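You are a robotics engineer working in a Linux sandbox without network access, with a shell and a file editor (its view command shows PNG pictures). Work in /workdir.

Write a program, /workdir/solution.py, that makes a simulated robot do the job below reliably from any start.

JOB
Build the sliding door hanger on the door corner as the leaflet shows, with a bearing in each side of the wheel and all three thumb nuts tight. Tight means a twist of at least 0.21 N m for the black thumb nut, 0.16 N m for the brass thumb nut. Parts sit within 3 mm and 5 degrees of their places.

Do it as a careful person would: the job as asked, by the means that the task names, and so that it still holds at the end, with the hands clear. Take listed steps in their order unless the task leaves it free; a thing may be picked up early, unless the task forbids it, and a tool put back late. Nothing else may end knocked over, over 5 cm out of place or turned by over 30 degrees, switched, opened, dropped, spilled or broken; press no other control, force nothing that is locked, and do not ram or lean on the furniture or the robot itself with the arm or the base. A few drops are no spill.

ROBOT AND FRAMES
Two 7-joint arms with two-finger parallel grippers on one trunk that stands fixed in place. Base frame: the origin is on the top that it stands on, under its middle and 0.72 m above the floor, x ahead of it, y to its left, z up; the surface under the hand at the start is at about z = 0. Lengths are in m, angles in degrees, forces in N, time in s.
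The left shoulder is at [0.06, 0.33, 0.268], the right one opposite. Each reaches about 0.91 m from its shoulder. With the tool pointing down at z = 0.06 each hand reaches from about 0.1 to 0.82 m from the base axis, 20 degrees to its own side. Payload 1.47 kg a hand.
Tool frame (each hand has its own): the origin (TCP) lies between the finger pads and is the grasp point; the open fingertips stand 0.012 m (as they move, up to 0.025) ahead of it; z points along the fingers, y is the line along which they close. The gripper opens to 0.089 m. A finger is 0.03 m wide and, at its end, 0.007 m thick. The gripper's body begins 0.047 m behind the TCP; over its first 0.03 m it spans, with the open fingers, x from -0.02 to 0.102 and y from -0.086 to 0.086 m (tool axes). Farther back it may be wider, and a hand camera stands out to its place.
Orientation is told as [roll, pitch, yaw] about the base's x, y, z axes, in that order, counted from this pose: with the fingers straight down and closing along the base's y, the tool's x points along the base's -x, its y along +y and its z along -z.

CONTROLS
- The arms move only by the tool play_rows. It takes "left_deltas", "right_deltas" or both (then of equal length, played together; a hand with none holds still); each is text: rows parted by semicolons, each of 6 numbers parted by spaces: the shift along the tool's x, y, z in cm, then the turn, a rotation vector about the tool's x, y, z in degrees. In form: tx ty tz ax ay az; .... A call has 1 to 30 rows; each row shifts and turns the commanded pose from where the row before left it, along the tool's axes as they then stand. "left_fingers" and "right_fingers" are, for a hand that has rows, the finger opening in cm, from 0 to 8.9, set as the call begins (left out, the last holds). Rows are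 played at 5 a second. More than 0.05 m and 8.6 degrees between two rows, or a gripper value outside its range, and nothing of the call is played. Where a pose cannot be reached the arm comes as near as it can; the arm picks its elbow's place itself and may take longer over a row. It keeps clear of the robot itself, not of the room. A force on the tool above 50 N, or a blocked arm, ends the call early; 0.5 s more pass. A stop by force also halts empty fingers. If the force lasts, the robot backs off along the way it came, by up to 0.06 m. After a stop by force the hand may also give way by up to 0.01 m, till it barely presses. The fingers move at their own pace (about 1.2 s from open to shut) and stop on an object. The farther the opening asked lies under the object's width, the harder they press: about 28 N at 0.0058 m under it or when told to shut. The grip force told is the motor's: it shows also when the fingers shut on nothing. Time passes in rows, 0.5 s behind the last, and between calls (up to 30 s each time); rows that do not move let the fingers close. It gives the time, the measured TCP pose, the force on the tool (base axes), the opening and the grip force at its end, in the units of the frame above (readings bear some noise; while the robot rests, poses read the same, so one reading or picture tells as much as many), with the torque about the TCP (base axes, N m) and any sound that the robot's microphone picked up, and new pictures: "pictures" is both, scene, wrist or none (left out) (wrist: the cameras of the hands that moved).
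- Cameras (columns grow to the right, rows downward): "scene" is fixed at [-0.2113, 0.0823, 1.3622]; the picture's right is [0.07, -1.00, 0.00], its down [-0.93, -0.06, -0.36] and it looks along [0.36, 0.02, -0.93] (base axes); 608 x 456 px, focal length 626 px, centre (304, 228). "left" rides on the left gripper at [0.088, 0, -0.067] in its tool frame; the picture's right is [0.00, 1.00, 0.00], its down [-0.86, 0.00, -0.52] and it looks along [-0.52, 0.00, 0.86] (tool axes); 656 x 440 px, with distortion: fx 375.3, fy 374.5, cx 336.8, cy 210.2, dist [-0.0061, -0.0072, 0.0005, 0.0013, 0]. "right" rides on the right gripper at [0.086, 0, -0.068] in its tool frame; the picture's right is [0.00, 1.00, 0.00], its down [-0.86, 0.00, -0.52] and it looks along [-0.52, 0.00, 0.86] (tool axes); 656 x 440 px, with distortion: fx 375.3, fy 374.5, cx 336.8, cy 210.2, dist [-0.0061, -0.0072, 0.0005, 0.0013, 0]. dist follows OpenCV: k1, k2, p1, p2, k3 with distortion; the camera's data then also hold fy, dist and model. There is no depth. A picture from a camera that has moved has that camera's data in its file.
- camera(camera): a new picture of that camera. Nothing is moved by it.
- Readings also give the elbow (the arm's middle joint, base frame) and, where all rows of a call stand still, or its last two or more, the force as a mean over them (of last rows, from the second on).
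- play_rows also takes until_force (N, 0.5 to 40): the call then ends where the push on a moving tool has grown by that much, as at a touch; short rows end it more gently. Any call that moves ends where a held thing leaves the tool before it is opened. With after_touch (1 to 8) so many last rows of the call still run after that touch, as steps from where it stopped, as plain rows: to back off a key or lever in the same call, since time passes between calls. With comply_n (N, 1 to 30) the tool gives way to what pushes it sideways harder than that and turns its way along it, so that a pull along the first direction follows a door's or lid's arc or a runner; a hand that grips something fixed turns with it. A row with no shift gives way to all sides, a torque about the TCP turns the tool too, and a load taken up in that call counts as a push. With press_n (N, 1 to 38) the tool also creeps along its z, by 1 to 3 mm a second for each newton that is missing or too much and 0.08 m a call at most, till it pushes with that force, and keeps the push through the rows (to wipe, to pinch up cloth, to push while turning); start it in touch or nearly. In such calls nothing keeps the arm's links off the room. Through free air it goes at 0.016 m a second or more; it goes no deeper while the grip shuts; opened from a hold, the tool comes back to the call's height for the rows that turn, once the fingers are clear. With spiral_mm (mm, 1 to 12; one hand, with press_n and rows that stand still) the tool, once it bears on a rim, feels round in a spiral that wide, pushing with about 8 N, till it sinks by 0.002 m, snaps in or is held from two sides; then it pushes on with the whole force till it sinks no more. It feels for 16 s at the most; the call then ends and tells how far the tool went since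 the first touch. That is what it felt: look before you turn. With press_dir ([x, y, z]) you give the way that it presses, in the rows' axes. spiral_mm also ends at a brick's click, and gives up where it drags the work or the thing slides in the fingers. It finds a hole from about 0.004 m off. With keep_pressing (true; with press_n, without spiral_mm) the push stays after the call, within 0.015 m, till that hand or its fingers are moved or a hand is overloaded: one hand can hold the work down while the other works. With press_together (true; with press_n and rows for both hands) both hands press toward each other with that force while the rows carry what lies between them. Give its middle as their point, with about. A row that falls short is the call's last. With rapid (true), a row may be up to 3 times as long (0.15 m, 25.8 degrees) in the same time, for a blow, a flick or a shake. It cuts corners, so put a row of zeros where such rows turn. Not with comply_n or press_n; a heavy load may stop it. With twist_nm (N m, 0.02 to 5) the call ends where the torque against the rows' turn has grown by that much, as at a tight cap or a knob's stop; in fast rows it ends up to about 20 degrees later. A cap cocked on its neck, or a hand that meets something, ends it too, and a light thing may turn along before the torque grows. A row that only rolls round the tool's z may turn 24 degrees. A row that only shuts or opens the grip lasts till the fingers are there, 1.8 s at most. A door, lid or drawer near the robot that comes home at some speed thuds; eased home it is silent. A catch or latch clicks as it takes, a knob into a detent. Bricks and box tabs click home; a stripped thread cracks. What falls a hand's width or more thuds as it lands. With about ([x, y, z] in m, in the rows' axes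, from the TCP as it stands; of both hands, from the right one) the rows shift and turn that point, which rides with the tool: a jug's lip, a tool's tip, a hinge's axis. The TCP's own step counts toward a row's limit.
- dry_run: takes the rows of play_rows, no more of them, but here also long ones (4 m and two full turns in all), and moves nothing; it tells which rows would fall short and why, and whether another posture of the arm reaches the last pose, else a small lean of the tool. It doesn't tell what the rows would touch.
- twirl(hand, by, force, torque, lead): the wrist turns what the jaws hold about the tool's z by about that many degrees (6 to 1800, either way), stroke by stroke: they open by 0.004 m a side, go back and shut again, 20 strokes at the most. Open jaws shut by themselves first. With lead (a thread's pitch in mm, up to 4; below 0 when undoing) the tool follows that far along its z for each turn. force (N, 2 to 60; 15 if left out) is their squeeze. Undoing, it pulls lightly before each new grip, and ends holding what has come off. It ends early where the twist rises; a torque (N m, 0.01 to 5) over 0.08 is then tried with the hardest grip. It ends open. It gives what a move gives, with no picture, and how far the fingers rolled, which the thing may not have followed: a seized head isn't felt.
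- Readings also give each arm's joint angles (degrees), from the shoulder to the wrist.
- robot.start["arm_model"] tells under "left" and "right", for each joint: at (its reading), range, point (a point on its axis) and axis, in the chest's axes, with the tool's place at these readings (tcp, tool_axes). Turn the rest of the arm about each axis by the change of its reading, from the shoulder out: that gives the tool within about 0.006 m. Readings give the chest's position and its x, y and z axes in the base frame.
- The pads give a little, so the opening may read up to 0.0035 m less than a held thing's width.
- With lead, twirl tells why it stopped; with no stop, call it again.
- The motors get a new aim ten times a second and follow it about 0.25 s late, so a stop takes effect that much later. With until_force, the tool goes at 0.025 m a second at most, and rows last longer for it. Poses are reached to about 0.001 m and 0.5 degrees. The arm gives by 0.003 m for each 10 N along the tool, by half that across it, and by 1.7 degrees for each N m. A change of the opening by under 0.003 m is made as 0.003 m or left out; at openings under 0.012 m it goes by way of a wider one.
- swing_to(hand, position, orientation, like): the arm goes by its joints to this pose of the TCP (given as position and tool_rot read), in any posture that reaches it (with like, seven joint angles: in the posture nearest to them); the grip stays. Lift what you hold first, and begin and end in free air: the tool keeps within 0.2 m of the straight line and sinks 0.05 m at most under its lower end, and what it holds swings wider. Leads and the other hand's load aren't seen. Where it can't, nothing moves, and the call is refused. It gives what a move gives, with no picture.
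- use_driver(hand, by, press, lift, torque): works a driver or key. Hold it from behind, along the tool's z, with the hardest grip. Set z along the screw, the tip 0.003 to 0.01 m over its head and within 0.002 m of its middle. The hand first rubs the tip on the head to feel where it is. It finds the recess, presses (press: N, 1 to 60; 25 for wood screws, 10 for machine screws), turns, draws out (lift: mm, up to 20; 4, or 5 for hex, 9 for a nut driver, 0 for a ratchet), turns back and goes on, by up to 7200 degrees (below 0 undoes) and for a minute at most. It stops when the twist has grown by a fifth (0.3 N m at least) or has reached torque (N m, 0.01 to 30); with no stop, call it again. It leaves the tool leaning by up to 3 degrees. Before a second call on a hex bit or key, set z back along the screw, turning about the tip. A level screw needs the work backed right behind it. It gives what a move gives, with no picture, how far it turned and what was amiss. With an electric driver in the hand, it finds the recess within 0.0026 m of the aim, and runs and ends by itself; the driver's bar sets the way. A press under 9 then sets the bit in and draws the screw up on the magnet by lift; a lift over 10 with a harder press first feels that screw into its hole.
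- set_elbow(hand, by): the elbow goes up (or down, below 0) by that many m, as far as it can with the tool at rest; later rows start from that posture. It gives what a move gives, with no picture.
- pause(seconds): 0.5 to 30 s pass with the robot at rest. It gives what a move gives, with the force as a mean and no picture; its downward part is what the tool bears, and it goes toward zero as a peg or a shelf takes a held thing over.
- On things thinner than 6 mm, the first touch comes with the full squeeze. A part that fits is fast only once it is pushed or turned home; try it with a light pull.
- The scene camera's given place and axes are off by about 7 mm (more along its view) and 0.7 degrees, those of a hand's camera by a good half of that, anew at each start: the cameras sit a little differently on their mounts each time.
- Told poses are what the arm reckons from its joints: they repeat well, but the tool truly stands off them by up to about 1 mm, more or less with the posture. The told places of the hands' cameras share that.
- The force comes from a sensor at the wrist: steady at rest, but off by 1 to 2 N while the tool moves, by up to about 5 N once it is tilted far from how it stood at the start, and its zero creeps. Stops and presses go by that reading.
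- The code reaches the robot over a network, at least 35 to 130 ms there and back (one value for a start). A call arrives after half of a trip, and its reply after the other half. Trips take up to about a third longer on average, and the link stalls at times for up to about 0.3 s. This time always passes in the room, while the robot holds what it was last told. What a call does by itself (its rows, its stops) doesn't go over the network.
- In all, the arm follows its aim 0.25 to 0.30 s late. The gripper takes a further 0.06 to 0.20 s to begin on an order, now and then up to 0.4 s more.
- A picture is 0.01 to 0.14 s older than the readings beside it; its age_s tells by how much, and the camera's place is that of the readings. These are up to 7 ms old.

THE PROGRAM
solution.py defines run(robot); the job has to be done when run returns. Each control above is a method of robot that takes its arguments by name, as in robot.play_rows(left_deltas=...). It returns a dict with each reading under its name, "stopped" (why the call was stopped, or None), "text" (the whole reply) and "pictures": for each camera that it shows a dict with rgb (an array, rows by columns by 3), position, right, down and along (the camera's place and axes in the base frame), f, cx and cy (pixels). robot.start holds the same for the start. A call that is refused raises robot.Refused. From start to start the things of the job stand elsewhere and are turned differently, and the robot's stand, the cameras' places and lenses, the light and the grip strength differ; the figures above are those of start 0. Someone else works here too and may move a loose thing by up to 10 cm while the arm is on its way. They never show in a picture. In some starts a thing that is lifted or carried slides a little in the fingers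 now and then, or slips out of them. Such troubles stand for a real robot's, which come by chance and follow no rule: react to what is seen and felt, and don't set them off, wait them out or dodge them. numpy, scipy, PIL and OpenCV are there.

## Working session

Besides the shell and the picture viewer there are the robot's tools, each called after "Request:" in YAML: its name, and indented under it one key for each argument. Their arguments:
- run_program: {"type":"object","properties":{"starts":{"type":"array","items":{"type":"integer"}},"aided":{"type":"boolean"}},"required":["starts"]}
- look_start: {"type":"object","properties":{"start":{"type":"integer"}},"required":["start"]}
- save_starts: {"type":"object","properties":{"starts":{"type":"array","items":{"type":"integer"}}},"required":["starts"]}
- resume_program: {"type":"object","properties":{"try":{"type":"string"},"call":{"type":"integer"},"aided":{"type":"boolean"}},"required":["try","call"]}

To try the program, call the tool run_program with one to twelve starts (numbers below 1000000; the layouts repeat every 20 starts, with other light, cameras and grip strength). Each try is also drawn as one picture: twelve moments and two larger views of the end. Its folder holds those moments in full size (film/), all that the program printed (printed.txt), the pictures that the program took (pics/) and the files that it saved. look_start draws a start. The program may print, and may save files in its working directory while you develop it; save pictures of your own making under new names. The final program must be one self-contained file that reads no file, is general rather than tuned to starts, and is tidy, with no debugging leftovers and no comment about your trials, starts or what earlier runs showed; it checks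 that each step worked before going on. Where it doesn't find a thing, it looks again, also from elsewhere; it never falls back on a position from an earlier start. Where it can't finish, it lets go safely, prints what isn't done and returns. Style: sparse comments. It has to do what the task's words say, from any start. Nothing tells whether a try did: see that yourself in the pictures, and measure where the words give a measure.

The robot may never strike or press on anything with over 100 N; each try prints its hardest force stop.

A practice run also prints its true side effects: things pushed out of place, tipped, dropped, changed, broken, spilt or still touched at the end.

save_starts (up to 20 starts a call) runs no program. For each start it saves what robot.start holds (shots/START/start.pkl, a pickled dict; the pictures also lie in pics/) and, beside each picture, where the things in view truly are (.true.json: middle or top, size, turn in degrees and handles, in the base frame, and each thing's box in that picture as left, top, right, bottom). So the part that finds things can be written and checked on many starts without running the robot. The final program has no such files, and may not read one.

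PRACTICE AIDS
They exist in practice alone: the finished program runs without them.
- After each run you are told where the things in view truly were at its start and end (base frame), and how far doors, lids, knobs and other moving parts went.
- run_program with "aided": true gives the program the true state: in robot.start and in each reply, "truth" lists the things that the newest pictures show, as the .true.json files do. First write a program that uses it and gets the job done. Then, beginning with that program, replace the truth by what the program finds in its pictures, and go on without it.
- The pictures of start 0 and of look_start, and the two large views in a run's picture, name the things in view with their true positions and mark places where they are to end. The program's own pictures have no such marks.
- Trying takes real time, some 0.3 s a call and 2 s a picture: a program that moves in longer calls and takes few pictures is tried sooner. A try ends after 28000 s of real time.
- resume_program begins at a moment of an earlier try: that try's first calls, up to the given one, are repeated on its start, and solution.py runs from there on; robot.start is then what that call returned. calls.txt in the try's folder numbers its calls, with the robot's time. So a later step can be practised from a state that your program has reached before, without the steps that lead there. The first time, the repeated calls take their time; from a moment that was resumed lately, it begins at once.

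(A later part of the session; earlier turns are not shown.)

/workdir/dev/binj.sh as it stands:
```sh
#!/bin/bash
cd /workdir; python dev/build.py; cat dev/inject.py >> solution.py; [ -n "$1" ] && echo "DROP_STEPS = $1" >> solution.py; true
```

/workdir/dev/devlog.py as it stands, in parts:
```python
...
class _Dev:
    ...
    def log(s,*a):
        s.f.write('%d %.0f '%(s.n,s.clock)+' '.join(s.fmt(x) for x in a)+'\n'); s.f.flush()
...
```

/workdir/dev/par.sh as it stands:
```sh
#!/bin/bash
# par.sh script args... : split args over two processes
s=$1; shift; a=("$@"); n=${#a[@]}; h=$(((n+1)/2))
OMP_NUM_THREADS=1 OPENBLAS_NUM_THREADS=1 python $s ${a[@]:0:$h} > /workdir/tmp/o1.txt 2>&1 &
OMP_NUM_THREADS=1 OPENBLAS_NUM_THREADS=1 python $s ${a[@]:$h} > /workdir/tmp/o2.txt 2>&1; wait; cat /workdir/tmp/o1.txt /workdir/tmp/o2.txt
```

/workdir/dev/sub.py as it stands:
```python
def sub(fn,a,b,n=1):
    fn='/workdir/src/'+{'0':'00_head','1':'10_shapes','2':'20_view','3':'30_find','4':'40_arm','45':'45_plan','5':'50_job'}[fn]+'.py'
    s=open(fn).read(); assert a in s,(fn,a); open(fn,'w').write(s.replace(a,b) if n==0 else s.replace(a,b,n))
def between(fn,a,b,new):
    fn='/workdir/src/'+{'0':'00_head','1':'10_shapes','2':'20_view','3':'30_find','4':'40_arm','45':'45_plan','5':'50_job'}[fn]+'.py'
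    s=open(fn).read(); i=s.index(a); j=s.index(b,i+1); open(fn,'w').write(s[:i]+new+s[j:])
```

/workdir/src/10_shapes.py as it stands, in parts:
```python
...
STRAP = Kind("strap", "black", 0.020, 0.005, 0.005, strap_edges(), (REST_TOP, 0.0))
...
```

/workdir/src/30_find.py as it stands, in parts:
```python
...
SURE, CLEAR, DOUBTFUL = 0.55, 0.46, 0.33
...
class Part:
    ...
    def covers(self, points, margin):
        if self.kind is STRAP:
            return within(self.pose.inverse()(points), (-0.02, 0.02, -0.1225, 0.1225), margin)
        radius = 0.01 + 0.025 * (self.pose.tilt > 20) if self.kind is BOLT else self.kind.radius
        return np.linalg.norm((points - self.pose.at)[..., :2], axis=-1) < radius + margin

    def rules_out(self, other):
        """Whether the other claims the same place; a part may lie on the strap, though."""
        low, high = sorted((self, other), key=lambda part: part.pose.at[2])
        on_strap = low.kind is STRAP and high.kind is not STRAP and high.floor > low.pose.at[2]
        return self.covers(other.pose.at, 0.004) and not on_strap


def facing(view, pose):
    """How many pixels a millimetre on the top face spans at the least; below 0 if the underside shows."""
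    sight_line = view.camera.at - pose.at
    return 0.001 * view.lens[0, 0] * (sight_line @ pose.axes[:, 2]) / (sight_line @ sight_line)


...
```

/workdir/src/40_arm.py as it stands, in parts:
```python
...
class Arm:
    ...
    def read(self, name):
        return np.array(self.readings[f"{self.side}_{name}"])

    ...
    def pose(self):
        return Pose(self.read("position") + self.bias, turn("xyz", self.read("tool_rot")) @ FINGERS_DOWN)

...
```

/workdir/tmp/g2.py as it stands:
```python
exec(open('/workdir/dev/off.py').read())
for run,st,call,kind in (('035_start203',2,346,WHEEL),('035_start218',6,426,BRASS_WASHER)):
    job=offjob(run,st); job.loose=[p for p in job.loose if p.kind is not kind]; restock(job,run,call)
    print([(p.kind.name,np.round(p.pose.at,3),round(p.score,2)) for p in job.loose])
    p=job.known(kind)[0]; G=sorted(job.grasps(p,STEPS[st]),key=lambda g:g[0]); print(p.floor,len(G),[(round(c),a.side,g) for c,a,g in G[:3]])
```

```bash
cd /workdir && cat > tmp/e1.py <<'E'
exec(open('/workdir/dev/sub.py').read())
between('3','    def rules_out(self, other):','\n\ndef facing(','''    def rules_out(self, other):
        """Whether the other claims the same place; a clearly seen part may lie on or under the strap."""
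        stacked = (self.kind is STRAP) != (other.kind is STRAP) and other.score > CLEAR
        return self.covers(other.pose.at, 0.004) and not stacked
''')
E
python tmp/e1.py; python tmp/g2.py | cut -c1-100; cat tmp/t5.py; dev/par.sh tmp/t5.py $(seq 100 119) | cut -c1-200;  dev/binj.sh
```

```text
[('black thumb nut', array([0.18, 0.28, 0.01]), np.float64(0.84)), ('spacer', array([ 0.4 , -0.41,  
0.022861023470023244 983 [(8, 'right', Grasp(yaw=215, lean=0, shift=0.0, opening=0.07200000000000001
[('brass washer', array([ 0.36, -0.17,  0.06]), np.float64(0.8)), ('black thumb nut', array([0.53, 0
0.057999999999999996 1035 [(8, 'right', Grasp(yaw=210, lean=0, shift=0.0, opening=0.0437)), (8, 'rig
exec(open('/workdir/dev/ld.py').read())
for s in map(int,sys.argv[1:]):
    vs,f,L=prep(s); t0=time.time(); P=find_parts(vs,Map(),f,KINDS)
    T=[t for t in truths(s) if t['name'] in NAMES]; line=''
    for t in sorted(T,key=lambda t:t['name']):
        k=NAMES[t['name']]
        near=[p for p in P if np.linalg.norm(p.pose.at-t['centre'])<0.005 and p.kind is k]
        line+=' %s %s'%(k.name[:3]+k.name.split()[-1][0], '%d'%(near[0].score*100)+('(%.1f)'%wrap(near[0].pose.yaw-t['yaw']-90,60 if k is BOLT else 360) if k in(BOLT,STRAP) else '') if near else 'MISS')
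        if near: P.remove(near[0])
    print(s,line,'| F',[(p.kind.name,int(p.score*100),np.round(p.pose.at,2).tolist()) for p in P[:1]],len(P),round(time.time()-t0))
100  axlb 69(3.6) beab 72 beab 71 blan 74 blan 52 blaw 67 blaw 65 bran 75 braw 72 whew 74 strs 74(0.3) spas 78 | F [] 0 13
101  axlb 71(-4.6) beab 76 beab 78 blan 75 blan 71 blaw 68 blaw 63 bran 71 braw 69 whew 69 strs 59(-0.4) spas 76 | F [] 0 12
102  axlb 63(0.7) beab 79 beab 76 blan MISS blan 74 blaw 69 blaw 71 bran 74 braw 80 whew 70 strs 63(0.3) spas 73 | F [] 0 13
103  axlb 63(-1.3) beab 52 beab 67 blan 84 blan 61 blaw 68 blaw 67 bran 82 braw 72 whew 63 strs 53(-0.3) spas 71 | F [('axle bolt', 33, [-0.04, 0.35, 0.04])] 1 13
104  axlb 66(0.5) beab 67 beab 76 blan 73 blan 76 blaw 58 blaw 63 bran 77 braw 68 whew 73 strs 74(-0.1) spas 80 | F [] 0 13
105  axlb 66(0.2) beab 66 beab 70 blan 76 blan 70 blaw 72 blaw 66 bran 74 braw 81 whew 63 strs 60(-0.1) spas 74 | F [] 0 13
106  axlb 61(2.0) beab 72 beab 72 blan 77 blan 81 blaw 69 blaw 66 bran 79 braw 68 whew 69 strs 71(-0.2) spas 71 | F [] 0 14
107  axlb 59(0.6) beab 66 beab 66 blan 75 blan 78 blaw 64 blaw 64 bran 81 braw 69 whew 64 strs 73(0.4) spas 63 | F [] 0 13
108  axlb 68(0.2) beab 76 beab 74 blan 77 blan 73 blaw 66 blaw 68 bran 78 braw 70 whew 70 strs 67(0.3) spas 83 | F [] 0 13
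109  axlb 72(7.7) beab 77 beab 75 blan 81 blan 80 blaw 70 blaw 67 bran 76 braw 73 whew 77 strs 77(-0.4) spas 76 | F [] 0 13
110  axlb 53(3.5) beab 76 beab 72 blan 72 blan 67 blaw 67 blaw 65 bran 80 braw 80 whew 76 strs 70(0.5) spas 78 | F [] 0 14
111  axlb 66(0.3) beab 79 beab 77 blan 73 blan 80 blaw 70 blaw 60 bran 74 braw 68 whew 75 strs 70(0.1) spas 68 | F [] 0 13
112  axlb 69(1.2) beab 75 beab 75 blan 77 blan 69 blaw 65 blaw 67 bran 67 braw 73 whew 69 strs 55(-0.4) spas 78 | F [] 0 14
113  axlb 68(0.7) beab 77 beab 71 blan 73 blan 66 blaw 71 blaw 67 bran 71 braw 71 whew 73 strs 58(0.4) spas 82 | F [] 0 13
114  axlb 55(0.1) beab 77 beab 72 blan 79 blan 80 blaw 66 blaw 63 bran 59 braw 69 whew 68 strs 49(1.0) spas 81 | F [] 0 14
115  axlb 73(1.1) beab 75 beab 80 blan 83 blan 77 blaw 66 blaw 69 bran 85 braw 71 whew 69 strs 69(0.4) spas 83 | F [] 0 13
116  axlb 67(0.5) beab 78 beab 79 blan 80 blan 81 blaw 69 blaw 62 bran 79 braw 71 whew 74 strs 73(0.5) spas 81 | F [] 0 14
117  axlb 63(-1.3) beab 68 beab 74 blan 76 blan 77 blaw 67 blaw 65 bran 79 braw 74 whew 72 strs 76(0.2) spas 69 | F [] 0 13
118  axlb 66(-0.2) beab 80 beab 69 blan 64 blan 59 blaw 71 blaw 64 bran 66 braw 83 whew 58 strs 68(-0.1) spas 66 | F [('axle bolt', 34, [0.65, -0.59, 0.04])] 1 14
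119  axlb 64(0.6) beab 75 beab 78 blan 73 blan 71 blaw 69 blaw 67 bran 59 braw 70 whew 62 strs 68(0.4) spas 81 | F [] 0 12
1794 lines
```

Request:
run_program:
  starts: [212,220,221,225,226,228,230,231,233,234]
  aided: true

```text
start 212: the program ran to its end; ended at 1841 s after 926 calls; force stops 1, the hardest at 61 N; side effects: none; picture: runs/038_start212/film.png
truly, at the start (base frame, m): axle bolt middle [0.211, -0.355, 0.03], turned -74.0 degrees; ball bearing middle [0.382, -0.184, 0.004], turned 142.0 degrees; ball bearing middle [0.373, -0.258, 0.004], turned 13.0 degrees; grooved wheel middle [0.17, -0.168, 0.011], turned -161.0 degrees; hanger strap middle [0.111, 0.068, 0.021], turned -97.0 degrees; black washer middle [0.308, 0.427, 0.024], turned -91.0 degrees; black washer middle [0.306, 0.367, 0.024], turned -91.0 degrees; brass washer middle [0.305, 0.307, 0.024], turned -91.0 degrees; black thumb nut middle [0.464, 0.242, 0.006], turned 120.0 degrees; black thumb nut middle [0.273, 0.515, 0.006], turned -162.0 degrees; leaflet middle [0.572, -0.029, 0.133], turned -87.0 degrees; washer board middle [0.346, 0.366, 0.014], turned -91.0 degrees; strap rest middle [0.111, 0.067, 0.009], turned -97.0 degrees
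truly, at the end (base frame, m): axle bolt middle [0.3, -0.025, 0.044], turned -94.0 degrees; ball bearing middle [0.3, -0.025, 0.038], turned 144.0 degrees; grooved wheel middle [0.3, -0.025, 0.031], turned -87.0 degrees; steel spacer middle [0.3, -0.025, 0.047], turned 131.0 degrees; hanger strap middle [0.3, 0.072, 0.056], turned -90.0 degrees; black washer middle [0.3, 0.17, 0.06], turned -116.0 degrees; black washer middle [0.3, 0.09, 0.06], turned -133.0 degrees; brass washer middle [0.3, -0.025, 0.06], turned -63.0 degrees; black thumb nut middle [0.3, 0.17, 0.073], turned -20.0 degrees; black thumb nut middle [0.3, 0.09, 0.073], turned 155.0 degrees; brass thumb nut middle [0.3, -0.025, 0.075], turned -90.0 degrees; washer board middle [0.346, 0.367, 0.014], turned -91.0 degrees; tape measure middle [0.63, 0.55, 0.033], turned -101.0 degrees; louver slat middle [0.33, -0.885, 0.031], turned -90.0 degrees

start 220: the program ran to its end; ended at 1214 s after 621 calls; force stops 0; side effects: hg spacer on the floor; picture: runs/038_start220/film.png
truly, at the start (base frame, m): axle bolt middle [0.165, -0.184, 0.03], turned -15.0 degrees; ball bearing middle [0.442, -0.113, 0.004], turned 141.0 degrees; ball bearing middle [0.102, 0.029, 0.004], turned 156.0 degrees; grooved wheel middle [0.212, -0.007, 0.011], turned -65.0 degrees; steel spacer middle [0.443, -0.228, 0.005], turned -43.0 degrees; hanger strap middle [0.238, 0.22, 0.021], turned -87.0 degrees; black washer middle [0.357, 0.483, 0.024], turned -83.0 degrees; black washer middle [0.364, 0.424, 0.024], turned -83.0 degrees; brass washer middle [0.372, 0.364, 0.024], turned -83.0 degrees; black thumb nut middle [0.565, 0.332, 0.006], turned -42.0 degrees; black thumb nut middle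 [0.543, 0.123, 0.006], turned 76.0 degrees; brass thumb nut middle [0.417, 0.397, 0.018], turned -73.0 degrees; washer board middle [0.404, 0.429, 0.014], turned -83.0 degrees; leaflet middle [0.677, 0.063, 0.133], turned -90.0 degrees; strap rest middle [0.238, 0.22, 0.009], turned -87.0 degrees
truly, at the end (base frame, m): hanger strap middle [0.238, 0.22, 0.021], turned -87.0 degrees; black washer middle [0.357, 0.483, 0.024], turned -83.0 degrees; black washer middle [0.364, 0.424, 0.024], turned -83.0 degrees; brass washer middle [0.372, 0.364, 0.024], turned -83.0 degrees; black thumb nut middle [0.565, 0.332, 0.006], turned -42.0 degrees; black thumb nut middle [0.543, 0.123, 0.006], turned 76.0 degrees; brass thumb nut middle [0.417, 0.397, 0.018], turned -73.0 degrees; washer board middle [0.404, 0.429, 0.014], turned -83.0 degrees; louver slat middle [0.43, -0.835, 0.031], turned -90.0 degrees; strap rest middle [0.238, 0.22, 0.009], turned -87.0 degrees

start 221: the program ran to its end; ended at 784 s after 362 calls; force stops 1, the hardest at 50 N; side effects: none; picture: runs/038_start221/film.png
truly, at the start (base frame, m): axle bolt middle [0.193, -0.139, 0.03], turned 144.0 degrees; ball bearing middle [0.374, -0.34, 0.004], turned -151.0 degrees; ball bearing middle [0.337, -0.24, 0.004], turned -112.0 degrees; grooved wheel middle [0.473, -0.254, 0.011], turned -102.0 degrees; steel spacer middle [0.405, -0.252, 0.005], turned 67.0 degrees; hanger strap middle [0.217, 0.048, 0.021], turned -94.0 degrees; black washer middle [0.36, 0.39, 0.024], turned -90.0 degrees; black washer middle [0.36, 0.33, 0.024], turned -90.0 degrees; brass washer middle [0.36, 0.27, 0.024], turned -90.0 degrees; black thumb nut middle [0.228, 0.348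, 0.006], turned 165.0 degrees; black thumb nut middle [0.554, 0.413, 0.006], turned 154.0 degrees; brass thumb nut middle [0.294, 0.19, 0.006], turned -159.0 degrees; washer board middle [0.4, 0.33, 0.014], turned -90.0 degrees; strap rest middle [0.217, 0.047, 0.009], turned -94.0 degrees; leaflet middle [0.673, 0.104, 0.133], turned -93.0 degrees
truly, at the end (base frame, m): axle bolt middle [0.269, -0.102, 0.007], turned -49.0 degrees; ball bearing middle [0.374, -0.34, 0.004], turned -151.0 degrees; ball bearing middle [0.337, -0.24, 0.004], turned -112.0 degrees; grooved wheel middle [0.473, -0.254, 0.011], turned -102.0 degrees; steel spacer middle [0.405, -0.252, 0.005], turned 67.0 degrees; hanger strap middle [0.217, 0.048, 0.021], turned -94.0 degrees; black washer middle [0.36, 0.39, 0.024], turned -90.0 degrees; black washer middle [0.36, 0.33, 0.024], turned -90.0 degrees; brass washer middle [0.36, 0.27, 0.024], turned -90.0 degrees; black thumb nut middle [0.228, 0.348, 0.006], turned 165.0 degrees; black thumb nut middle [0.554, 0.413, 0.006], turned 154.0 degrees; brass thumb nut middle [0.294, 0.19, 0.006], turned -159.0 degrees; washer board middle [0.4, 0.33, 0.014], turned -90.0 degrees; tape measure middle [0.73, 0.5, 0.033], turned -101.0 degrees

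start 225: the program ran to its end; ended at 2099 s after 1170 calls; force stops 0; side effects: none; picture: runs/038_start225/film.png
truly, at the start (base frame, m): axle bolt middle [0.252, -0.309, 0.03], turned -132.0 degrees; ball bearing middle [0.492, -0.422, 0.004], turned -16.0 degrees; ball bearing middle [0.352, -0.566, 0.004], turned -123.0 degrees; grooved wheel middle [0.531, -0.287, 0.011], turned 33.0 degrees; steel spacer middle [0.394, -0.293, 0.005], turned 62.0 degrees; hanger strap middle [0.231, -0.055, 0.021], turned -97.0 degrees; black washer middle [0.377, 0.287, 0.024], turned -87.0 degrees; black washer middle [0.379, 0.227, 0.024], turned -87.0 degrees; brass washer middle [0.382, 0.167, 0.024], turned -87.0 degrees; black thumb nut middle [0.3, 0.263, 0.006], turned -98.0 degrees; black thumb nut middle [0.563, 0.095, 0.006], turned 49.0 degrees; brass thumb nut middle [0.41, 0.405, 0.006], turned -23.0 degrees; washer board middle [0.419, 0.228, 0.014], turned -87.0 degrees; strap rest middle [0.231, -0.056, 0.009], turned -97.0 degrees; leaflet middle [0.703, -0.038, 0.133], turned -87.0 degrees
truly, at the end (base frame, m): axle bolt middle [0.4, -0.175, 0.044], turned -89.0 degrees; ball bearing middle [0.4, -0.175, 0.038], turned -156.0 degrees; grooved wheel middle [0.4, -0.175, 0.031], turned 107.0 degrees; hanger strap middle [0.4, -0.077, 0.056], turned -90.0 degrees; black washer middle [0.401, -0.06, 0.06], turned -116.0 degrees; black washer middle [0.4, 0.02, 0.06], turned -1.0 degrees; brass washer middle [0.401, -0.175, 0.06], turned -94.0 degrees; black thumb nut middle [0.4, -0.06, 0.073], turned -81.0 degrees; black thumb nut middle [0.4, 0.02, 0.073], turned -46.0 degrees; brass thumb nut middle [0.479, -0.3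, 0.016], turned -50.0 degrees; washer board middle [0.419, 0.228, 0.014], turned -87.0 degrees; spring clamp middle [0.752, -0.538, 0.012], turned -83.0 degrees; tape measure middle [0.73, 0.4, 0.033], turned -101.0 degrees

start 226: the program ran to its end; ended at 1585 s after 906 calls; force stops 0; side effects: none; picture: runs/038_start226/film.png
truly, at the start (base frame, m): axle bolt middle [0.357, -0.344, 0.03], turned 40.0 degrees; ball bearing middle [0.412, -0.347, 0.004], turned 128.0 degrees; ball bearing middle [0.278, -0.302, 0.004], turned -120.0 degrees; grooved wheel middle [0.356, -0.278, 0.011], turned 179.0 degrees; steel spacer middle [0.463, -0.379, 0.005], turned 73.0 degrees; hanger strap middle [0.164, -0.066, 0.021], turned -67.0 degrees; black washer middle [0.243, 0.378, 0.024], turned -107.0 degrees; black washer middle [0.226, 0.32, 0.024], turned -107.0 degrees; brass washer middle [0.208, 0.263, 0.024], turned -107.0 degrees; black thumb nut middle [0.185, 0.164, 0.006], turned -67.0 degrees; black thumb nut middle [0.529, 0.279, 0.006], turned 111.0 degrees; brass thumb nut middle [0.386, 0.167, 0.006], turned -106.0 degrees; leaflet middle [0.653, -0.122, 0.133], turned -93.0 degrees; washer board middle [0.264, 0.309, 0.014], turned -107.0 degrees; strap rest middle [0.165, -0.067, 0.009], turned -67.0 degrees
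truly, at the end (base frame, m): axle bolt middle [0.35, -0.125, 0.044], turned 30.0 degrees; ball bearing middle [0.35, -0.125, 0.038], turned 135.0 degrees; grooved wheel middle [0.35, -0.125, 0.031], turned -146.0 degrees; hanger strap middle [0.35, -0.028, 0.056], turned -90.0 degrees; black washer middle [0.35, -0.01, 0.06], turned -98.0 degrees; black washer middle [0.35, 0.07, 0.06], turned -15.0 degrees; brass washer middle [0.351, -0.125, 0.06], turned -98.0 degrees; black thumb nut middle [0.35, -0.01, 0.073], turned -114.0 degrees; black thumb nut middle [0.35, 0.07, 0.073], turned 15.0 degrees; brass thumb nut middle [0.375, -0.064, 0.032], turned -180.0 degrees; washer board middle [0.264, 0.309, 0.014], turned -107.0 degrees; tape measure middle [0.68, 0.45, 0.033], turned -101.0 degrees

start 228: the program ran to its end; ended at 2614 s after 1420 calls; force stops 0; side effects: hg nut0 on the floor; picture: runs/038_start228/film.png
truly, at the start (base frame, m): axle bolt middle [0.438, -0.204, 0.03], turned -63.0 degrees; ball bearing middle [0.344, -0.267, 0.004], turned -174.0 degrees; ball bearing middle [0.339, -0.455, 0.004], turned 43.0 degrees; grooved wheel middle [0.197, -0.281, 0.011], turned 94.0 degrees; steel spacer middle [0.294, -0.213, 0.005], turned -3.0 degrees; hanger strap middle [0.221, -0.008, 0.021], turned -74.0 degrees; black washer middle [0.36, 0.39, 0.024], turned -90.0 degrees; black washer middle [0.36, 0.33, 0.024], turned -90.0 degrees; brass washer middle [0.36, 0.27, 0.024], turned -90.0 degrees; black thumb nut middle [0.276, 0.209, 0.006], turned 45.0 degrees; black thumb nut middle [0.333, 0.466, 0.006], turned -46.0 degrees; brass thumb nut middle [0.191, 0.232, 0.006], turned 56.0 degrees; washer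 board middle [0.4, 0.33, 0.014], turned -90.0 degrees; strap rest middle [0.221, -0.008, 0.009], turned -74.0 degrees; leaflet middle [0.684, 0.145, 0.133], turned -79.0 degrees
truly, at the end (base frame, m): axle bolt middle [0.4, -0.075, 0.044], turned -90.0 degrees; ball bearing middle [0.4, -0.075, 0.038], turned 164.0 degrees; grooved wheel middle [0.4, -0.074, 0.031], turned -29.0 degrees; hanger strap middle [0.4, 0.023, 0.056], turned -90.0 degrees; black washer middle [0.4, 0.12, 0.06], turned -11.0 degrees; black washer middle [0.4, 0.04, 0.06], turned -42.0 degrees; brass washer middle [0.4, -0.074, 0.06], turned -176.0 degrees; black thumb nut middle [0.4, 0.04, 0.073], turned -78.0 degrees; brass thumb nut middle [0.191, 0.232, 0.006], turned 56.0 degrees; washer board middle [0.4, 0.33, 0.014], turned -90.0 degrees; tape measure middle [0.73, 0.5, 0.033], turned -101.0 degrees

start 230: the program ran to its end; ended at 861 s after 402 calls; force stops 0; side effects: none; picture: runs/038_start230/film.png
truly, at the start (base frame, m): axle bolt middle [0.491, -0.027, 0.03], turned 66.0 degrees; ball bearing middle [0.418, -0.338, 0.004], turned -121.0 degrees; grooved wheel middle [0.302, -0.383, 0.011], turned -90.0 degrees; steel spacer middle [0.327, -0.55, 0.005], turned -32.0 degrees; hanger strap middle [0.203, -0.192, 0.021], turned -86.0 degrees; black washer middle [0.307, 0.255, 0.024], turned -89.0 degrees; black washer middle [0.308, 0.195, 0.024], turned -89.0 degrees; brass washer middle [0.309, 0.135, 0.024], turned -89.0 degrees; black thumb nut middle [0.553, 0.193, 0.006], turned 50.0 degrees; black thumb nut middle [0.189, 0.069, 0.006], turned -123.0 degrees; brass thumb nut middle [0.367, 0.206, 0.018], turned -125.0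 degrees; washer board middle [0.348, 0.196, 0.014], turned -89.0 degrees; leaflet middle [0.64, -0.067, 0.133], turned -96.0 degrees; strap rest middle [0.203, -0.192, 0.009], turned -86.0 degrees; tape measure middle [0.68, 0.35, 0.033], turned -101.0 degrees
truly, at the end (base frame, m): axle bolt middle [0.482, -0.359, 0.007], turned 24.0 degrees; ball bearing middle [0.418, -0.338, 0.004], turned -121.0 degrees; ball bearing middle [0.13, -0.406, 0.004], turned 33.0 degrees; grooved wheel middle [0.302, -0.383, 0.011], turned -90.0 degrees; steel spacer middle [0.327, -0.55, 0.005], turned -32.0 degrees; hanger strap middle [0.203, -0.192, 0.021], turned -86.0 degrees; black washer middle [0.307, 0.255, 0.024], turned -89.0 degrees; black washer middle [0.308, 0.195, 0.024], turned -89.0 degrees; brass washer middle [0.309, 0.135, 0.024], turned -89.0 degrees; black thumb nut middle [0.553, 0.193, 0.006], turned 50.0 degrees; black thumb nut middle [0.189, 0.069, 0.006], turned -123.0 degrees; brass thumb nut middle [0.367, 0.206, 0.018], turned -125.0 degrees; spring clamp middle [0.702, -0.588, 0.012], turned -83.0 degrees; tape measure middle [0.68, 0.35, 0.033], turned -101.0 degrees; washer board middle [0.348, 0.196, 0.014], turned -89.0 degrees

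start 231: the program ran to its end; ended at 1669 s after 866 calls; force stops 0; side effects: none; picture: runs/038_start231/film.png
truly, at the start (base frame, m): axle bolt middle [0.344, -0.276, 0.03], turned -129.0 degrees; ball bearing middle [0.291, -0.191, 0.004], turned 175.0 degrees; ball bearing middle [0.314, -0.327, 0.004], turned -118.0 degrees; grooved wheel middle [0.411, -0.269, 0.011], turned -102.0 degrees; steel spacer middle [0.139, -0.16, 0.005], turned 156.0 degrees; hanger strap middle [0.196, 0.125, 0.021], turned -81.0 degrees; black washer middle [0.315, 0.389, 0.024], turned -91.0 degrees; black washer middle [0.314, 0.329, 0.024], turned -91.0 degrees; brass washer middle [0.313, 0.269, 0.024], turned -91.0 degrees; black thumb nut middle [0.48, 0.392, 0.006], turned 103.0 degrees; black thumb nut middle [0.232, 0.385, 0.006], turned -32.0 degrees; brass thumb nut middle [0.363, 0.295, 0.018], turned -80.0 degrees; washer board middle [0.354, 0.328, 0.014], turned -91.0 degrees; strap rest middle [0.196, 0.124, 0.009], turned -81.0 degrees; leaflet middle [0.638, 0.147, 0.133], turned -95.0 degrees
truly, at the end (base frame, m): axle bolt middle [0.35, -0.075, 0.044], turned 86.0 degrees; ball bearing middle [0.35, -0.075, 0.038], turned -133.0 degrees; grooved wheel middle [0.35, -0.075, 0.031], turned -94.0 degrees; hanger strap middle [0.35, 0.023, 0.056], turned -90.0 degrees; black washer middle [0.35, 0.041, 0.06], turned -152.0 degrees; brass washer middle [0.35, -0.074, 0.06], turned -163.0 degrees; black thumb nut middle [0.35, 0.12, 0.073], turned 163.0 degrees; black thumb nut middle [0.35, 0.04, 0.073], turned -45.0 degrees; brass thumb nut middle [0.35, -0.075, 0.075], turned 7.0 degrees; washer board middle [0.354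, 0.328, 0.014], turned -91.0 degrees; tape measure middle [0.68, 0.5, 0.033], turned -101.0 degrees; spring clamp middle [0.702, -0.438, 0.012], turned -83.0 degrees

start 233: the program ran to its end; ended at 251 s after 143 calls; force stops 0; side effects: none; picture: runs/038_start233/film.png
truly, at the start (base frame, m): axle bolt middle [0.21, -0.277, 0.03], turned -120.0 degrees; ball bearing middle [0.292, -0.44, 0.004], turned -48.0 degrees; ball bearing middle [0.474, -0.232, 0.004], turned 165.0 degrees; grooved wheel middle [0.389, -0.296, 0.011], turned -7.0 degrees; steel spacer middle [0.297, -0.302, 0.005], turned -111.0 degrees; hanger strap middle [0.219, -0.068, 0.021], turned -93.0 degrees; black washer middle [0.293, 0.358, 0.024], turned -93.0 degrees; black washer middle [0.29, 0.298, 0.024], turned -93.0 degrees; brass washer middle [0.287, 0.238, 0.024], turned -93.0 degrees; black thumb nut middle [0.485, 0.313, 0.006], turned -81.0 degrees; black thumb nut middle [0.175, 0.17, 0.006], turned -63.0 degrees; brass thumb nut middle [0.154, 0.236, 0.006], turned 133.0 degrees; washer board middle [0.33, 0.296, 0.014], turned -93.0 degrees; strap rest middle [0.219, -0.068, 0.009], turned -93.0 degrees; leaflet middle [0.625, 0.037, 0.133], turned -86.0 degrees
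truly, at the end (base frame, m): axle bolt middle [0.284, -0.219, 0.007], turned 59.0 degrees; ball bearing middle [0.292, -0.44, 0.004], turned -48.0 degrees; ball bearing middle [0.474, -0.232, 0.004], turned 165.0 degrees; grooved wheel middle [0.388, -0.296, 0.011], turned -7.0 degrees; steel spacer middle [0.297, -0.302, 0.005], turned -111.0 degrees; hanger strap middle [0.219, -0.068, 0.021], turned -93.0 degrees; black washer middle [0.293, 0.358, 0.024], turned -93.0 degrees; black washer middle [0.29, 0.298, 0.024], turned -93.0 degrees; brass washer middle [0.287, 0.238, 0.024], turned -93.0 degrees; black thumb nut middle [0.485, 0.313, 0.006], turned -81.0 degrees; black thumb nut middle [0.175, 0.17, 0.006], turned -63.0 degrees; brass thumb nut middle [0.154, 0.236, 0.006], turned 133.0 degrees; strap rest middle [0.219, -0.068, 0.009], turned -93.0 degrees; washer board middle [0.33, 0.296, 0.014], turned -93.0 degrees; tape measure middle [0.68, 0.45, 0.033], turned -101.0 degrees

start 234: the program ran to its end; ended at 2233 s after 1207 calls; force stops 0; side effects: none; picture: runs/038_start234/film.png
truly, at the start (base frame, m): axle bolt middle [0.264, -0.252, 0.03], turned 140.0 degrees; ball bearing middle [0.255, -0.308, 0.004], turned -144.0 degrees; ball bearing middle [0.482, -0.302, 0.004], turned 117.0 degrees; grooved wheel middle [0.148, -0.26, 0.011], turned 157.0 degrees; steel spacer middle [0.338, -0.314, 0.005], turned -45.0 degrees; hanger strap middle [0.166, 0.012, 0.021], turned -97.0 degrees; black washer middle [0.26, 0.34, 0.024], turned -90.0 degrees; black washer middle [0.26, 0.28, 0.024], turned -90.0 degrees; brass washer middle [0.26, 0.22, 0.024], turned -90.0 degrees; black thumb nut middle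 [0.288, 0.46, 0.006], turned -103.0 degrees; black thumb nut middle [0.413, 0.275, 0.006], turned -63.0 degrees; brass thumb nut middle [0.049, 0.103, 0.006], turned 77.0 degrees; leaflet middle [0.568, 0.069, 0.133], turned -92.0 degrees; washer board middle [0.3, 0.28, 0.014], turned -90.0 degrees; strap rest middle [0.166, 0.011, 0.009], turned -97.0 degrees; tape measure middle [0.63, 0.45, 0.033], turned -101.0 degrees
truly, at the end (base frame, m): axle bolt middle [0.3, -0.125, 0.044], turned -30.0 degrees; ball bearing middle [0.3, -0.124, 0.038], turned -59.0 degrees; grooved wheel middle [0.3, -0.124, 0.031], turned -48.0 degrees; hanger strap middle [0.301, -0.027, 0.056], turned -90.0 degrees; black washer middle [0.3, -0.009, 0.06], turned 78.0 degrees; brass washer middle [0.3, -0.124, 0.06], turned -171.0 degrees; black thumb nut middle [0.3, -0.01, 0.073], turned -139.0 degrees; black thumb nut middle [0.3, 0.07, 0.073], turned -118.0 degrees; brass thumb nut middle [0.3, -0.124, 0.067], turned 97.0 degrees; tape measure middle [0.63, 0.45, 0.033], turned -101.0 degrees; spring clamp middle [0.652, -0.488, 0.012], turned -83.0 degrees; washer board middle [0.3, 0.28, 0.014], turned -90.0 degrees
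```

```bash
cd /workdir; dev/isum.sh 038; grep -h "Stopped" runs/038*/log.txt | cut -c1-110
```

```text
== 038_start212
   69 1 axle bolt 385s g170s g175 inj g-163.6 g139.9s gone g163.6s g155
   371 5 spacer real 107s g220 inj DRAG396 g100
   504 8 black washer 36s g190 inj
   524 9 black washer 35s g200 inj
   603 11 black thumb 251s DRAG608 DRAG635 g48.1s g195 inj g190
   727 12 brass thumb 410s g110s g180 inj nopost DRAG798 g flip g g305 flip g310s g-19.1s g250
== 038_start220
   69 1 axle bolt 223s g230s g235 inj unseen g55.5s g130
   221 3 wheel real 65s g245 inj
   289 Stopped: the spacer 647s g195 inj unseen g0.0779 NOCLOSE352 DRAG362 DRAG364 DRAG366 g179.6s gone DRAG394 DRAG423 DRAG425 DRAG427 DRAG429 DRAG431 g88.7s gone DRAG609 g2.6 NOCLOSE618
== 038_start221
   68 Stopped: no axle 633s g235 inj g43.8s gone g43.6s <bolt stopped in row 3 (left hand): the force on the tool passed its li>150 g44.9s <bolt the left hand fell short of its aim>157 <bolt the left hand fell short of its aim>1
== 038_start225
   68 1 axle bolt 253s g105 inj unseen g115.4s g180
   295 4 bearing real 156s g140 inj unseen g-65.2s g175
   388 5 spacer real 35s g185 inj
   411 6 strap real 161s g263.0 inj g283.6 SLIP443 unseen g249.1s
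   514 7 brass washer 207s g155 inj g181.9s MET557 g182.7s <washer the left hand fell short of its aim>570 <washer the left hand fell short of its aim>571 g177.0s MET581 DRAG592 g186.2s g130
   634 8 black washer 88s g170 inj g155 MET662 g215
   740 10 black thumb 190s g30 inj nopost g182.5 g165
   835 11 black thumb 223s g135 inj nopost g180s g82.4 g135
   944 Stopped: no brass 374s g190 inj nopost g200s
== 038_start226
   68 1 axle bolt 25s g175 inj
   130 3 wheel real 102s g190 inj g160 SLIP161 g160
   269 6 strap real 86s g292.8 inj DRAG294 g292.9
   319 7 brass washer 99s g160s g170 inj g165
   378 8 black washer 104s g190s g205 inj g190
   442 9 black washer 105s g180s g205 inj g90
   506 10 black thumb 126s g255 inj g-178.8s g245
   562 11 black thumb 304s g175 inj g165 flip g170s SLIP598 g170s g120.1 g165 SLIP687 g175
   730 Stopped: no brass 290s g270 inj
== 038_start228
   156 3 wheel real 101s g200s g180 inj g195
   213 4 bearing real 59s g195 inj
   555 Stopped: no black 1582s DRAG851 DRAG1067 DRAG1230
== 038_start230
   69 Stopped: no axle 709s g inj g202.6s <bolt the right hand fell short of its aim>114 <bolt the right hand fell short of its aim>115 g204.4s gone DRAG159 g202.0s gone DRAG216
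== 038_start231
   69 1 axle bolt 277s g190 inj g149.5s g180.0s g200
   322 5 spacer real 113s g80 inj g240s g240
   383 6 strap real 122s g99.0 inj unseen DRAG422 g91.5
   447 7 brass washer 117s g165 inj g1.8s g110
   607 10 black thumb 109s g200 inj g200s g215
   662 11 black thumb 269s g225 inj g50 g280s g239.4 g195
   797 12 brass thumb 142s g175 inj g180 flip g180s g110
== 038_start233
   68 Stopped: the axle 136s g200s g175 inj g147.7s gone <bolt the right hand fell short of its aim>130 <bolt the right hand fell short of its aim>131 <bolt the right hand fell short of its aim>132 <bolt the right hand fell short
== 038_start234
   70 1 axle bolt 198s g110 inj unseen g113.3s g185
   206 3 wheel real 232s g180s NOCLOSE215 g220s g190 inj g88.2 g190 gone g190
   381 5 spacer real 482s g185 inj unseen g159.1 gone DRAG462 DRAG498 DRAG548 g90.2 gone g115.5s g195
   631 6 strap real 106s g263.4 inj unseen DRAG667 g266.3
   797 9 black washer 519s g250 inj g110.3 MET897 g196.1 gone g-69.8s g190
   1145 11 black thumb 59s g220 inj
618 1204 PRINT Stopped: the spacer could not be fitted. Not fitted: spacer, strap, brass washer, black washer,
361 747 PRINT Stopped: no axle bolt was found. Not fitted: axle bolt, bearing, wheel, bearing, spacer, strap, 
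1168 2083 PRINT Stopped: no brass thumb nut was found. Not fitted: brass thumb nut.
905 1572 PRINT Stopped: no brass thumb nut was found. Not fitted: brass thumb nut.
1419 2594 PRINT Stopped: no black thumb nut was found. Not fitted: black thumb nut, brass thumb nut.
400 823 PRINT Stopped: no axle bolt was found. Not fitted: axle bolt, bearing, wheel, bearing, spacer, strap, 
142 250 PRINT Stopped: the axle bolt could not be fitted. Not fitted: axle bolt, bearing, wheel, bearing, spac
```

```bash
cd /workdir && cat > dev/lg.sh <<'E'
#!/bin/bash
# lg.sh run from to : compact log
awk -v a=$2 -v b=$3 '$1>=a && $1<=b && $3!="PRINT"' /workdir/runs/$1/log.txt | sed -E "s/\{[^}]*(until_force[^,}]*|spiral_mm[^,}]*|press_n[^,}]*)[^}]*\}/\1/; s/\{.*\}//; s/play_rows //; s/'//g; s/(\.[0-9]{3})[0-9]+/\1/g; s/, / /g; s/  +/ /g; s/stopped in row//; s/\((left|right) hand\)//" | awk -v d=${4:-0} 'd==1 || $3!="dry"' | cut -c1-${5:-175}
E
chmod +x dev/lg.sh; dev/lg.sh 038_start233 112 136 1;
```

```text
112 187 dry right [0.392 -0.248 0.160] [0.000 0.000 216.7] every row is in reach
113 190 cmd r [0.392 -0.247 0.160] [0.1 0.0 -129.3] F [-0.1 -0.3 0.4] o 0.088 0.000 j [96 -68 -68 143 -60 86 12] 
115 190 dry right [0.417 -0.295 0.160] [0.000 0.000 180.0] every row is in reach
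116 194 cmd r [0.417 -0.296 0.160] [0.0 -0.2 -174.5] F [-0.2 -0.3 -0.2] o 0.088 0.100 j [88 -62 -70 140 -57 81 45] 
118 194 dry right [0.401 -0.346 0.160] [0.000 0.000 143.3] every row is in reach
119 197 cmd r [0.401 -0.346 0.160] [0.0 0.3 140.4] F [0.0 -0.4 -0.2] o 0.088 0.000 j [74 -58 -66 144 -53 76 80] 
121 197 dry right [0.354 -0.371 0.160] [0.000 0.000 103.6] every row is in reach
122 200 cmd r [0.353 -0.372 0.159] [-0.3 0.0 95.9] F [-0.1 -0.6 0.4] o 0.088 0.100 j [56 -58 -58 153 -48 74 117] 
124 200 dry right [0.303 -0.356 0.160] [0.000 0.000 56.7] every row is in reach
125 203 cmd r [0.303 -0.356 0.160] [0.1 0.2 50.3] F [-0.2 -0.2 0.1] o 0.088 0.000 j [41 -59 -44 162 -39 73 158] 
126 203 stock [(spacer [0.296 -0.302 0.005] 0 0.78) (bearing [0.291 -0.44 0.004] 0 0.76) (bearing [0.473 -0.232 0.004] 0 0.75) (wheel [0.387 -0.296 0.011] 0 0.63) (axle bolt [
127 203 dry right [0.271 -0.211 0.035] [0.000 55.0 118.4] every row is in reach
127 203 grasp axle bolt [0.283 -0.218 0.006] right 147.7 55 0.000 0.014 cost 220.5 [0 0]
128 240 cmd r [0.209 -0.171 0.078] [-0.2 55.0 147.5] F [1.3 1.5 1.6] o 0.013 0.200 j [94 -6 -4 164 -48 69 160] 
129 240 confirm axle bolt v129 score 0.33 moved [-2.7 1.4 -0.0] tilt 82.4 err [-3.6 1.7 -0.2] tilt 94 dyaw -10.6
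129 240 SETBACK axle bolt it is not where it was seen
130 241 cmd r [0.178 -0.151 0.104] [-0.3 54.9 147.6] F [1.0 1.7 1.7] o 0.013 0.000 j [98 -9 0 160 -40 76 158] right hand out of reach approached as far as the arm can: row 2 (
130 241 SETBACK axle bolt the right hand fell short of its aim
131 242 cmd r [0.177 -0.152 0.105] [-0.3 54.9 147.5] F [0.9 1.5 1.9] o 0.013 0.100 j [98 -9 0 160 -40 76 158] right hand out of reach approached as far as the arm can: row 1 (
131 242 SETBACK axle bolt the right hand fell short of its aim
132 242 cmd r [0.177 -0.152 0.105] [-0.2 54.9 147.5] F [1.0 1.8 2.1] o 0.013 0.100 j [98 -9 0 160 -40 76 158] right hand out of reach approached as far as the arm can: row 1 (
132 242 SETBACK axle bolt the right hand fell short of its aim
133 243 cmd r [0.177 -0.152 0.105] [-0.2 54.9 147.5] F [1.1 1.6 2.0] o 0.013 0.000 j [98 -9 0 160 -40 76 158] right hand out of reach approached as far as the arm can: row 1 (
133 243 SETBACK axle bolt the right hand fell short of its aim
134 244 cmd r [0.177 -0.152 0.105] [-0.2 54.9 147.5] F [1.0 1.4 2.1] o 0.013 0.000 j [98 -9 0 160 -40 76 158] right hand out of reach approached as far as the arm can: row 1 (
134 244 SETBACK axle bolt the right hand fell short of its aim
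135 245 cmd r [0.177 -0.152 0.105] [-0.2 54.9 147.5] F [1.0 1.4 2.0] o 0.013 0.100 j [98 -9 0 160 -40 76 158] right hand out of reach approached as far as the arm can: row 1 (
135 245 SETBACK axle bolt the right hand fell short of its aim
136 246 cmd r [0.177 -0.152 0.105] [-0.2 54.9 147.5] F [1.0 1.4 1.6] o 0.013 0.200 j [98 -9 0 160 -40 76 158] right hand out of reach approached as far as the arm can: row 1 (
136 246 SETBACK axle bolt the right hand fell short of its aim
```

```bash
cd /workdir && dev/lg.sh 038_start221 112 165 0; dev/lg.sh 038_start230 108 122 1
```

```text
112 209 cmd r swing_to [0.387 -0.558 0.250] [-0.1 0.1 144.9] F [-0.3 -0.1 0.0] o 0.088 0.100 j [-34 -14 -1 128 0 66 0] 
113 209 grasp axle bolt [0.268 -0.101 0.006] left 43.8 55 0.000 0.024 cost 152.3 [0 0]
114 217 cmd l [0.364 -0.008 0.112] [0.1 51.3 54.9] F [0.0 -0.1 0.2] o 0.024 0.100 j [22 15 5 128 58 64 -138] 
115 219 cmd l [0.332 -0.040 0.078] [0.3 55.0 44.1] F [0.0 0.1 0.3] o 0.024 0.000 j [24 25 8 122 56 66 -143] 
116 219 confirm axle bolt v116 score 0.46 moved [1.9 0.8 -0.1] tilt 85.5 err [ 1.8 1. -0.2] tilt 94 dyaw 2.0
117 220 cmd l [0.303 -0.069 0.049] [0.2 54.9 44.0] F [0.4 0.0 0.8] o 0.024 0.100 j [27 28 11 123 60 60 -145] 
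118 220 confirm axle bolt v118 score 0.40 moved [-0.7 -0.2 0.1] tilt 85.1 err [ 1.1 0.8 -0.1] tilt 94 dyaw 3.4
118 220 SETBACK axle bolt it is not where it was seen
119 222 cmd l [0.390 0.014 0.134] [0.3 54.9 44.1] F [-0.1 0.0 0.1] o 0.024 0.000 j [17 22 5 115 48 78 -140] 
120 227 cmd l [0.271 -0.100 0.249] [-0.3 -0.1 16.1] F [0.0 0.3 0.0] o 0.088 0.200 j [44 1 20 112 0 66 -100] 
122 229 cmd l [0.271 -0.100 0.249] [-0.4 -0.1 115.9] F [0.0 0.3 0.0] o 0.088 0.100 j [44 1 21 112 -1 67 0] 
124 230 cmd l [0.270 -0.100 0.250] [-0.5 -0.3 -143.8] F [-0.3 0.1 0.2] o 0.088 0.000 j [44 1 20 112 0 68 100] 
125 230 stock [(bearing [0.338 -0.24 0.004] 0 0.82) (spacer [0.407 -0.252 0.005] 0 0.81) (strap [0.218 0.048 0.02] 2 0.74) (bearing [0.376 -0.34 0.004] 0 0.68) (wheel [0.474 -
127 238 cmd l [0.293 -0.034 0.160] [-0.1 0.1 -108.8] F [-0.1 0.3 0.2] o 0.088 0.100 j [40 -2 18 131 1 51 128] 
130 241 cmd l [0.333 -0.070 0.160] [0.1 0.0 -153.9] F [-0.1 0.3 0.4] o 0.088 0.100 j [38 8 18 120 -3 53 84] 
133 244 cmd l [0.337 -0.123 0.160] [0.1 -0.1 161.1] F [-0.1 0.3 0.2] o 0.088 0.100 j [41 16 19 109 -6 56 44] 
136 247 cmd l [0.301 -0.164 0.160] [-0.3 -0.1 115.8] F [0.0 0.2 0.1] o 0.088 0.000 j [41 21 26 104 -11 58 7] 
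139 250 cmd l [0.248 -0.167 0.160] [-0.2 0.2 71.2] F [-0.1 0.2 0.2] o 0.088 0.100 j [38 18 35 109 -12 56 -31] 
142 254 cmd l [0.207 -0.132 0.159] [-0.2 0.1 26.2] F [-0.1 0.2 0.2] o 0.088 0.100 j [30 10 44 120 -8 53 -76] 
145 257 cmd l [0.204 -0.077 0.160] [0.1 0.0 -19.1] F [-0.1 0.1 0.1] o 0.088 0.000 j [25 -3 45 131 3 51 -131] 
146 257 stock [(bearing [0.338 -0.24 0.004] 0 0.74) (strap [0.218 0.048 0.021] 1 0.73) (spacer [0.407 -0.252 0.005] 0 0.71) (bearing [0.376 -0.34 0.004] 0 0.68) (axle bolt [0.
147 257 grasp axle bolt [0.270 -0.102 0.006] left 43.6 55 0.000 0.024 cost 148.2 [0 0]
148 292 cmd l [0.332 -0.041 0.078] [0.7 55.0 44.2] F [0.1 0.0 -0.1] o 0.023 0.000 j [1 29 34 122 45 58 -136] 
149 292 confirm axle bolt v149 score 0.48 moved [0.6 0.5 -0.1] tilt 85.4 err [ 1.6 0.4 -0.3] tilt 94 dyaw 3.1
150 294 cmd l [0.305 -0.067 0.050] [0.5 55.2 43.9] F [0.2 0.1 0.1] o 0.023 0.000 j [4 33 35 124 48 52 -138] STOP stops so far: 1 the hardest at 50 N |  3 : the force on the to
150 294 SETBACK axle bolt  3 : the force on the tool passed its limit at 50 N (the readings are from after the stop); the commanded pose is now the measured one
151 296 cmd l [0.394 0.015 0.134] [0.4 55.3 43.9] F [0.1 0.0 -0.1] o 0.023 0.000 j [-6 26 31 115 39 73 -134] stops so far: 1 the hardest at 50 N
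152 296 grasp axle bolt [0.270 -0.101 0.006] left 44.9 55 0.000 0.024 cost 148.1 [0 0]
153 298 cmd l [0.332 -0.039 0.078] [0.2 55.1 44.7] F [0.0 0.2 0.2] o 0.023 0.100 j [0 29 34 124 46 58 -137] stops so far: 1 the hardest at 50 N
154 298 confirm axle bolt v154 score 0.52 moved [-0.4 0.1 -0.1] tilt 84.6 err [ 1.2 0.5 -0.4] tilt 94 dyaw 2.2
155 300 cmd l [0.302 -0.069 0.049] [0.2 54.5 45.3] F [0.7 1.2 3.3] o 0.023 0.100 j [4 32 36 125 50 49 -138] stops so far: 1 the hardest at 50 N
156 300 confirm axle bolt v156 score 0.45 moved [-0.2 -0.2 -0.1] tilt 83.1 err [ 1. 0.3 -0.4] tilt 94 dyaw 2.6
157 302 cmd l [0.299 -0.078 0.044] [-0.7 51.5 45.4] F [5.1 12.0 21.2] o 0.023 0.000 j [6 32 37 126 50 45 -137] stops so far: 1 the hardest at 50 N
157 302 SETBACK axle bolt the left hand fell short of its aim
158 304 cmd l [0.374 0.003 0.119] [-0.6 55.3 44.5] F [0.1 -0.1 -0.1] o 0.023 0.100 j [-6 25 33 120 42 68 -136] stops so far: 1 the hardest at 50 N
158 304 SETBACK axle bolt the left hand fell short of its aim
159 305 cmd l [0.390 0.019 0.134] [-0.6 55.3 44.5] F [0.2 -0.1 0.0] o 0.023 0.100 j [-8 24 32 117 40 72 -135] stops so far: 1 the hardest at 50 N
160 311 cmd l [0.409 0.531 0.242] [0.0 3.5 -155.8] F [0.3 0.1 0.1] o 0.023 0.000 j [-57 -17 24 131 9 61 -13] stops so far: 1 the hardest at 50 N
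161 313 cmd l [0.387 0.559 0.250] [0.0 0.1 -145.4] F [0.1 0.0 0.0] o 0.023 0.000 j [-60 -16 23 128 7 66 -6] stops so far: 1 the hardest at 50 N
162 314 cmd l swing_to [0.387 0.558 0.249] [0.0 0.1 -145.0] F [0.1 -0.1 0.0] o 0.023 0.000 j [-34 -14 -1 128 0 66 0] stops so far: 1 the hardest at 50 N
163 314 grasp axle bolt [0.270 -0.101 0.006] left 45.6 55 0.000 0.024 cost 149.2 [0 0]
164 321 cmd l [0.347 -0.023 0.110] [-0.1 53.1 50.9] F [0.2 0.0 0.0] o 0.023 0.100 j [24 17 5 126 58 65 -139] stops so far: 1 the hardest at 50 N
165 322 cmd l [0.331 -0.039 0.078] [0.2 55.3 45.9] F [0.0 0.1 0.0] o 0.023 0.200 j [25 24 7 123 58 66 -144] stops so far: 1 the hardest at 50 N
108 205 cmd r [0.491 -0.065 0.063] [-0.3 30.0 -157.1] F [0.3 0.1 0.2] o 0.016 0.000 j [18 17 5 133 -88 1 87] 
109 205 confirm axle bolt v109 score 0.56 moved [0.1 -0.5 -0.2] tilt 81.7 err [ 0.6 0.3 -0.1] tilt 94 dyaw 22.8
110 207 cmd r [0.499 -0.062 0.046] [0.0 30.2 -157.5] F [0.3 -0.1 0.4] o 0.016 0.000 j [18 21 5 129 -98 2 98] 
111 213 cmd r until_force: 4 [0.509 -0.058 0.029] [0.0 30.3 -157.5] F [0.2 0.1 0.7] o 0.016 0.000 j [18 26 6 125 -104 3 103] STOP  23 : the force on the tool changed by as muc
112 214 cmd r [0.509 -0.058 0.029] [0.0 30.3 -157.5] F [0.2 0.1 0.4] o 0.016 0.000 j [18 26 6 125 -104 3 103] 
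113 215 cmd r [0.509 -0.058 0.029] [0.0 30.3 -157.5] F [0.4 0.0 0.1] o 0.009 18.3 j [18 26 6 125 -104 3 103] 
114 217 cmd r [0.493 -0.069 0.086] [0.3 31.3 -157.6] F [10.9 1.0 1.3] o 0.009 19.2 j [17 13 6 136 -81 2 80] 
114 217 SETBACK axle bolt the right hand fell short of its aim
115 218 cmd r [0.459 -0.078 0.130] [0.0 30.2 -157.5] F [-0.1 0.0 -1.0] o 0.009 19.5 j [11 -2 16 149 -39 3 44] 
115 218 SETBACK axle bolt the right hand fell short of its aim
116 219 cmd r [0.457 -0.079 0.134] [0.0 30.2 -157.5] F [0.1 0.1 -0.8] o 0.009 18.7 j [12 -3 16 150 -35 4 40] 
117 219 dry right [0.417 -0.382 0.110] [0.000 36.6 208.4] every row is in reach
118 224 cmd r [0.473 -0.362 0.041] [0.0 36.3 -160.2] F [0.2 0.0 -0.5] o 0.009 18.4 j [101 -28 -117 162 0 -24 -46] 
119 225 cmd r until_force: 3 [0.474 -0.363 0.040] [0.0 36.3 -160.2] F [0.3 -0.2 0.5] o 0.009 19.5 j [102 -29 -118 162 1 -24 -46] STOP  4 : the force on the tool changed by as 
120 226 cmd r [0.474 -0.362 0.040] [0.0 36.3 -160.2] F [0.2 0.1 0.0] o 0.019 0.100 j [102 -29 -118 162 1 -24 -46] 
121 228 cmd r [0.431 -0.377 0.100] [0.1 36.3 -160.2] F [0.4 0.0 0.0] o 0.019 0.100 j [47 -26 -72 171 -13 -8 -36] 
122 232 cmd r [0.388 -0.559 0.249] [-0.1 0.3 145.4] F [0.0 0.6 0.0] o 0.019 0.100 j [0 -17 -32 128 -9 66 8] 
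```

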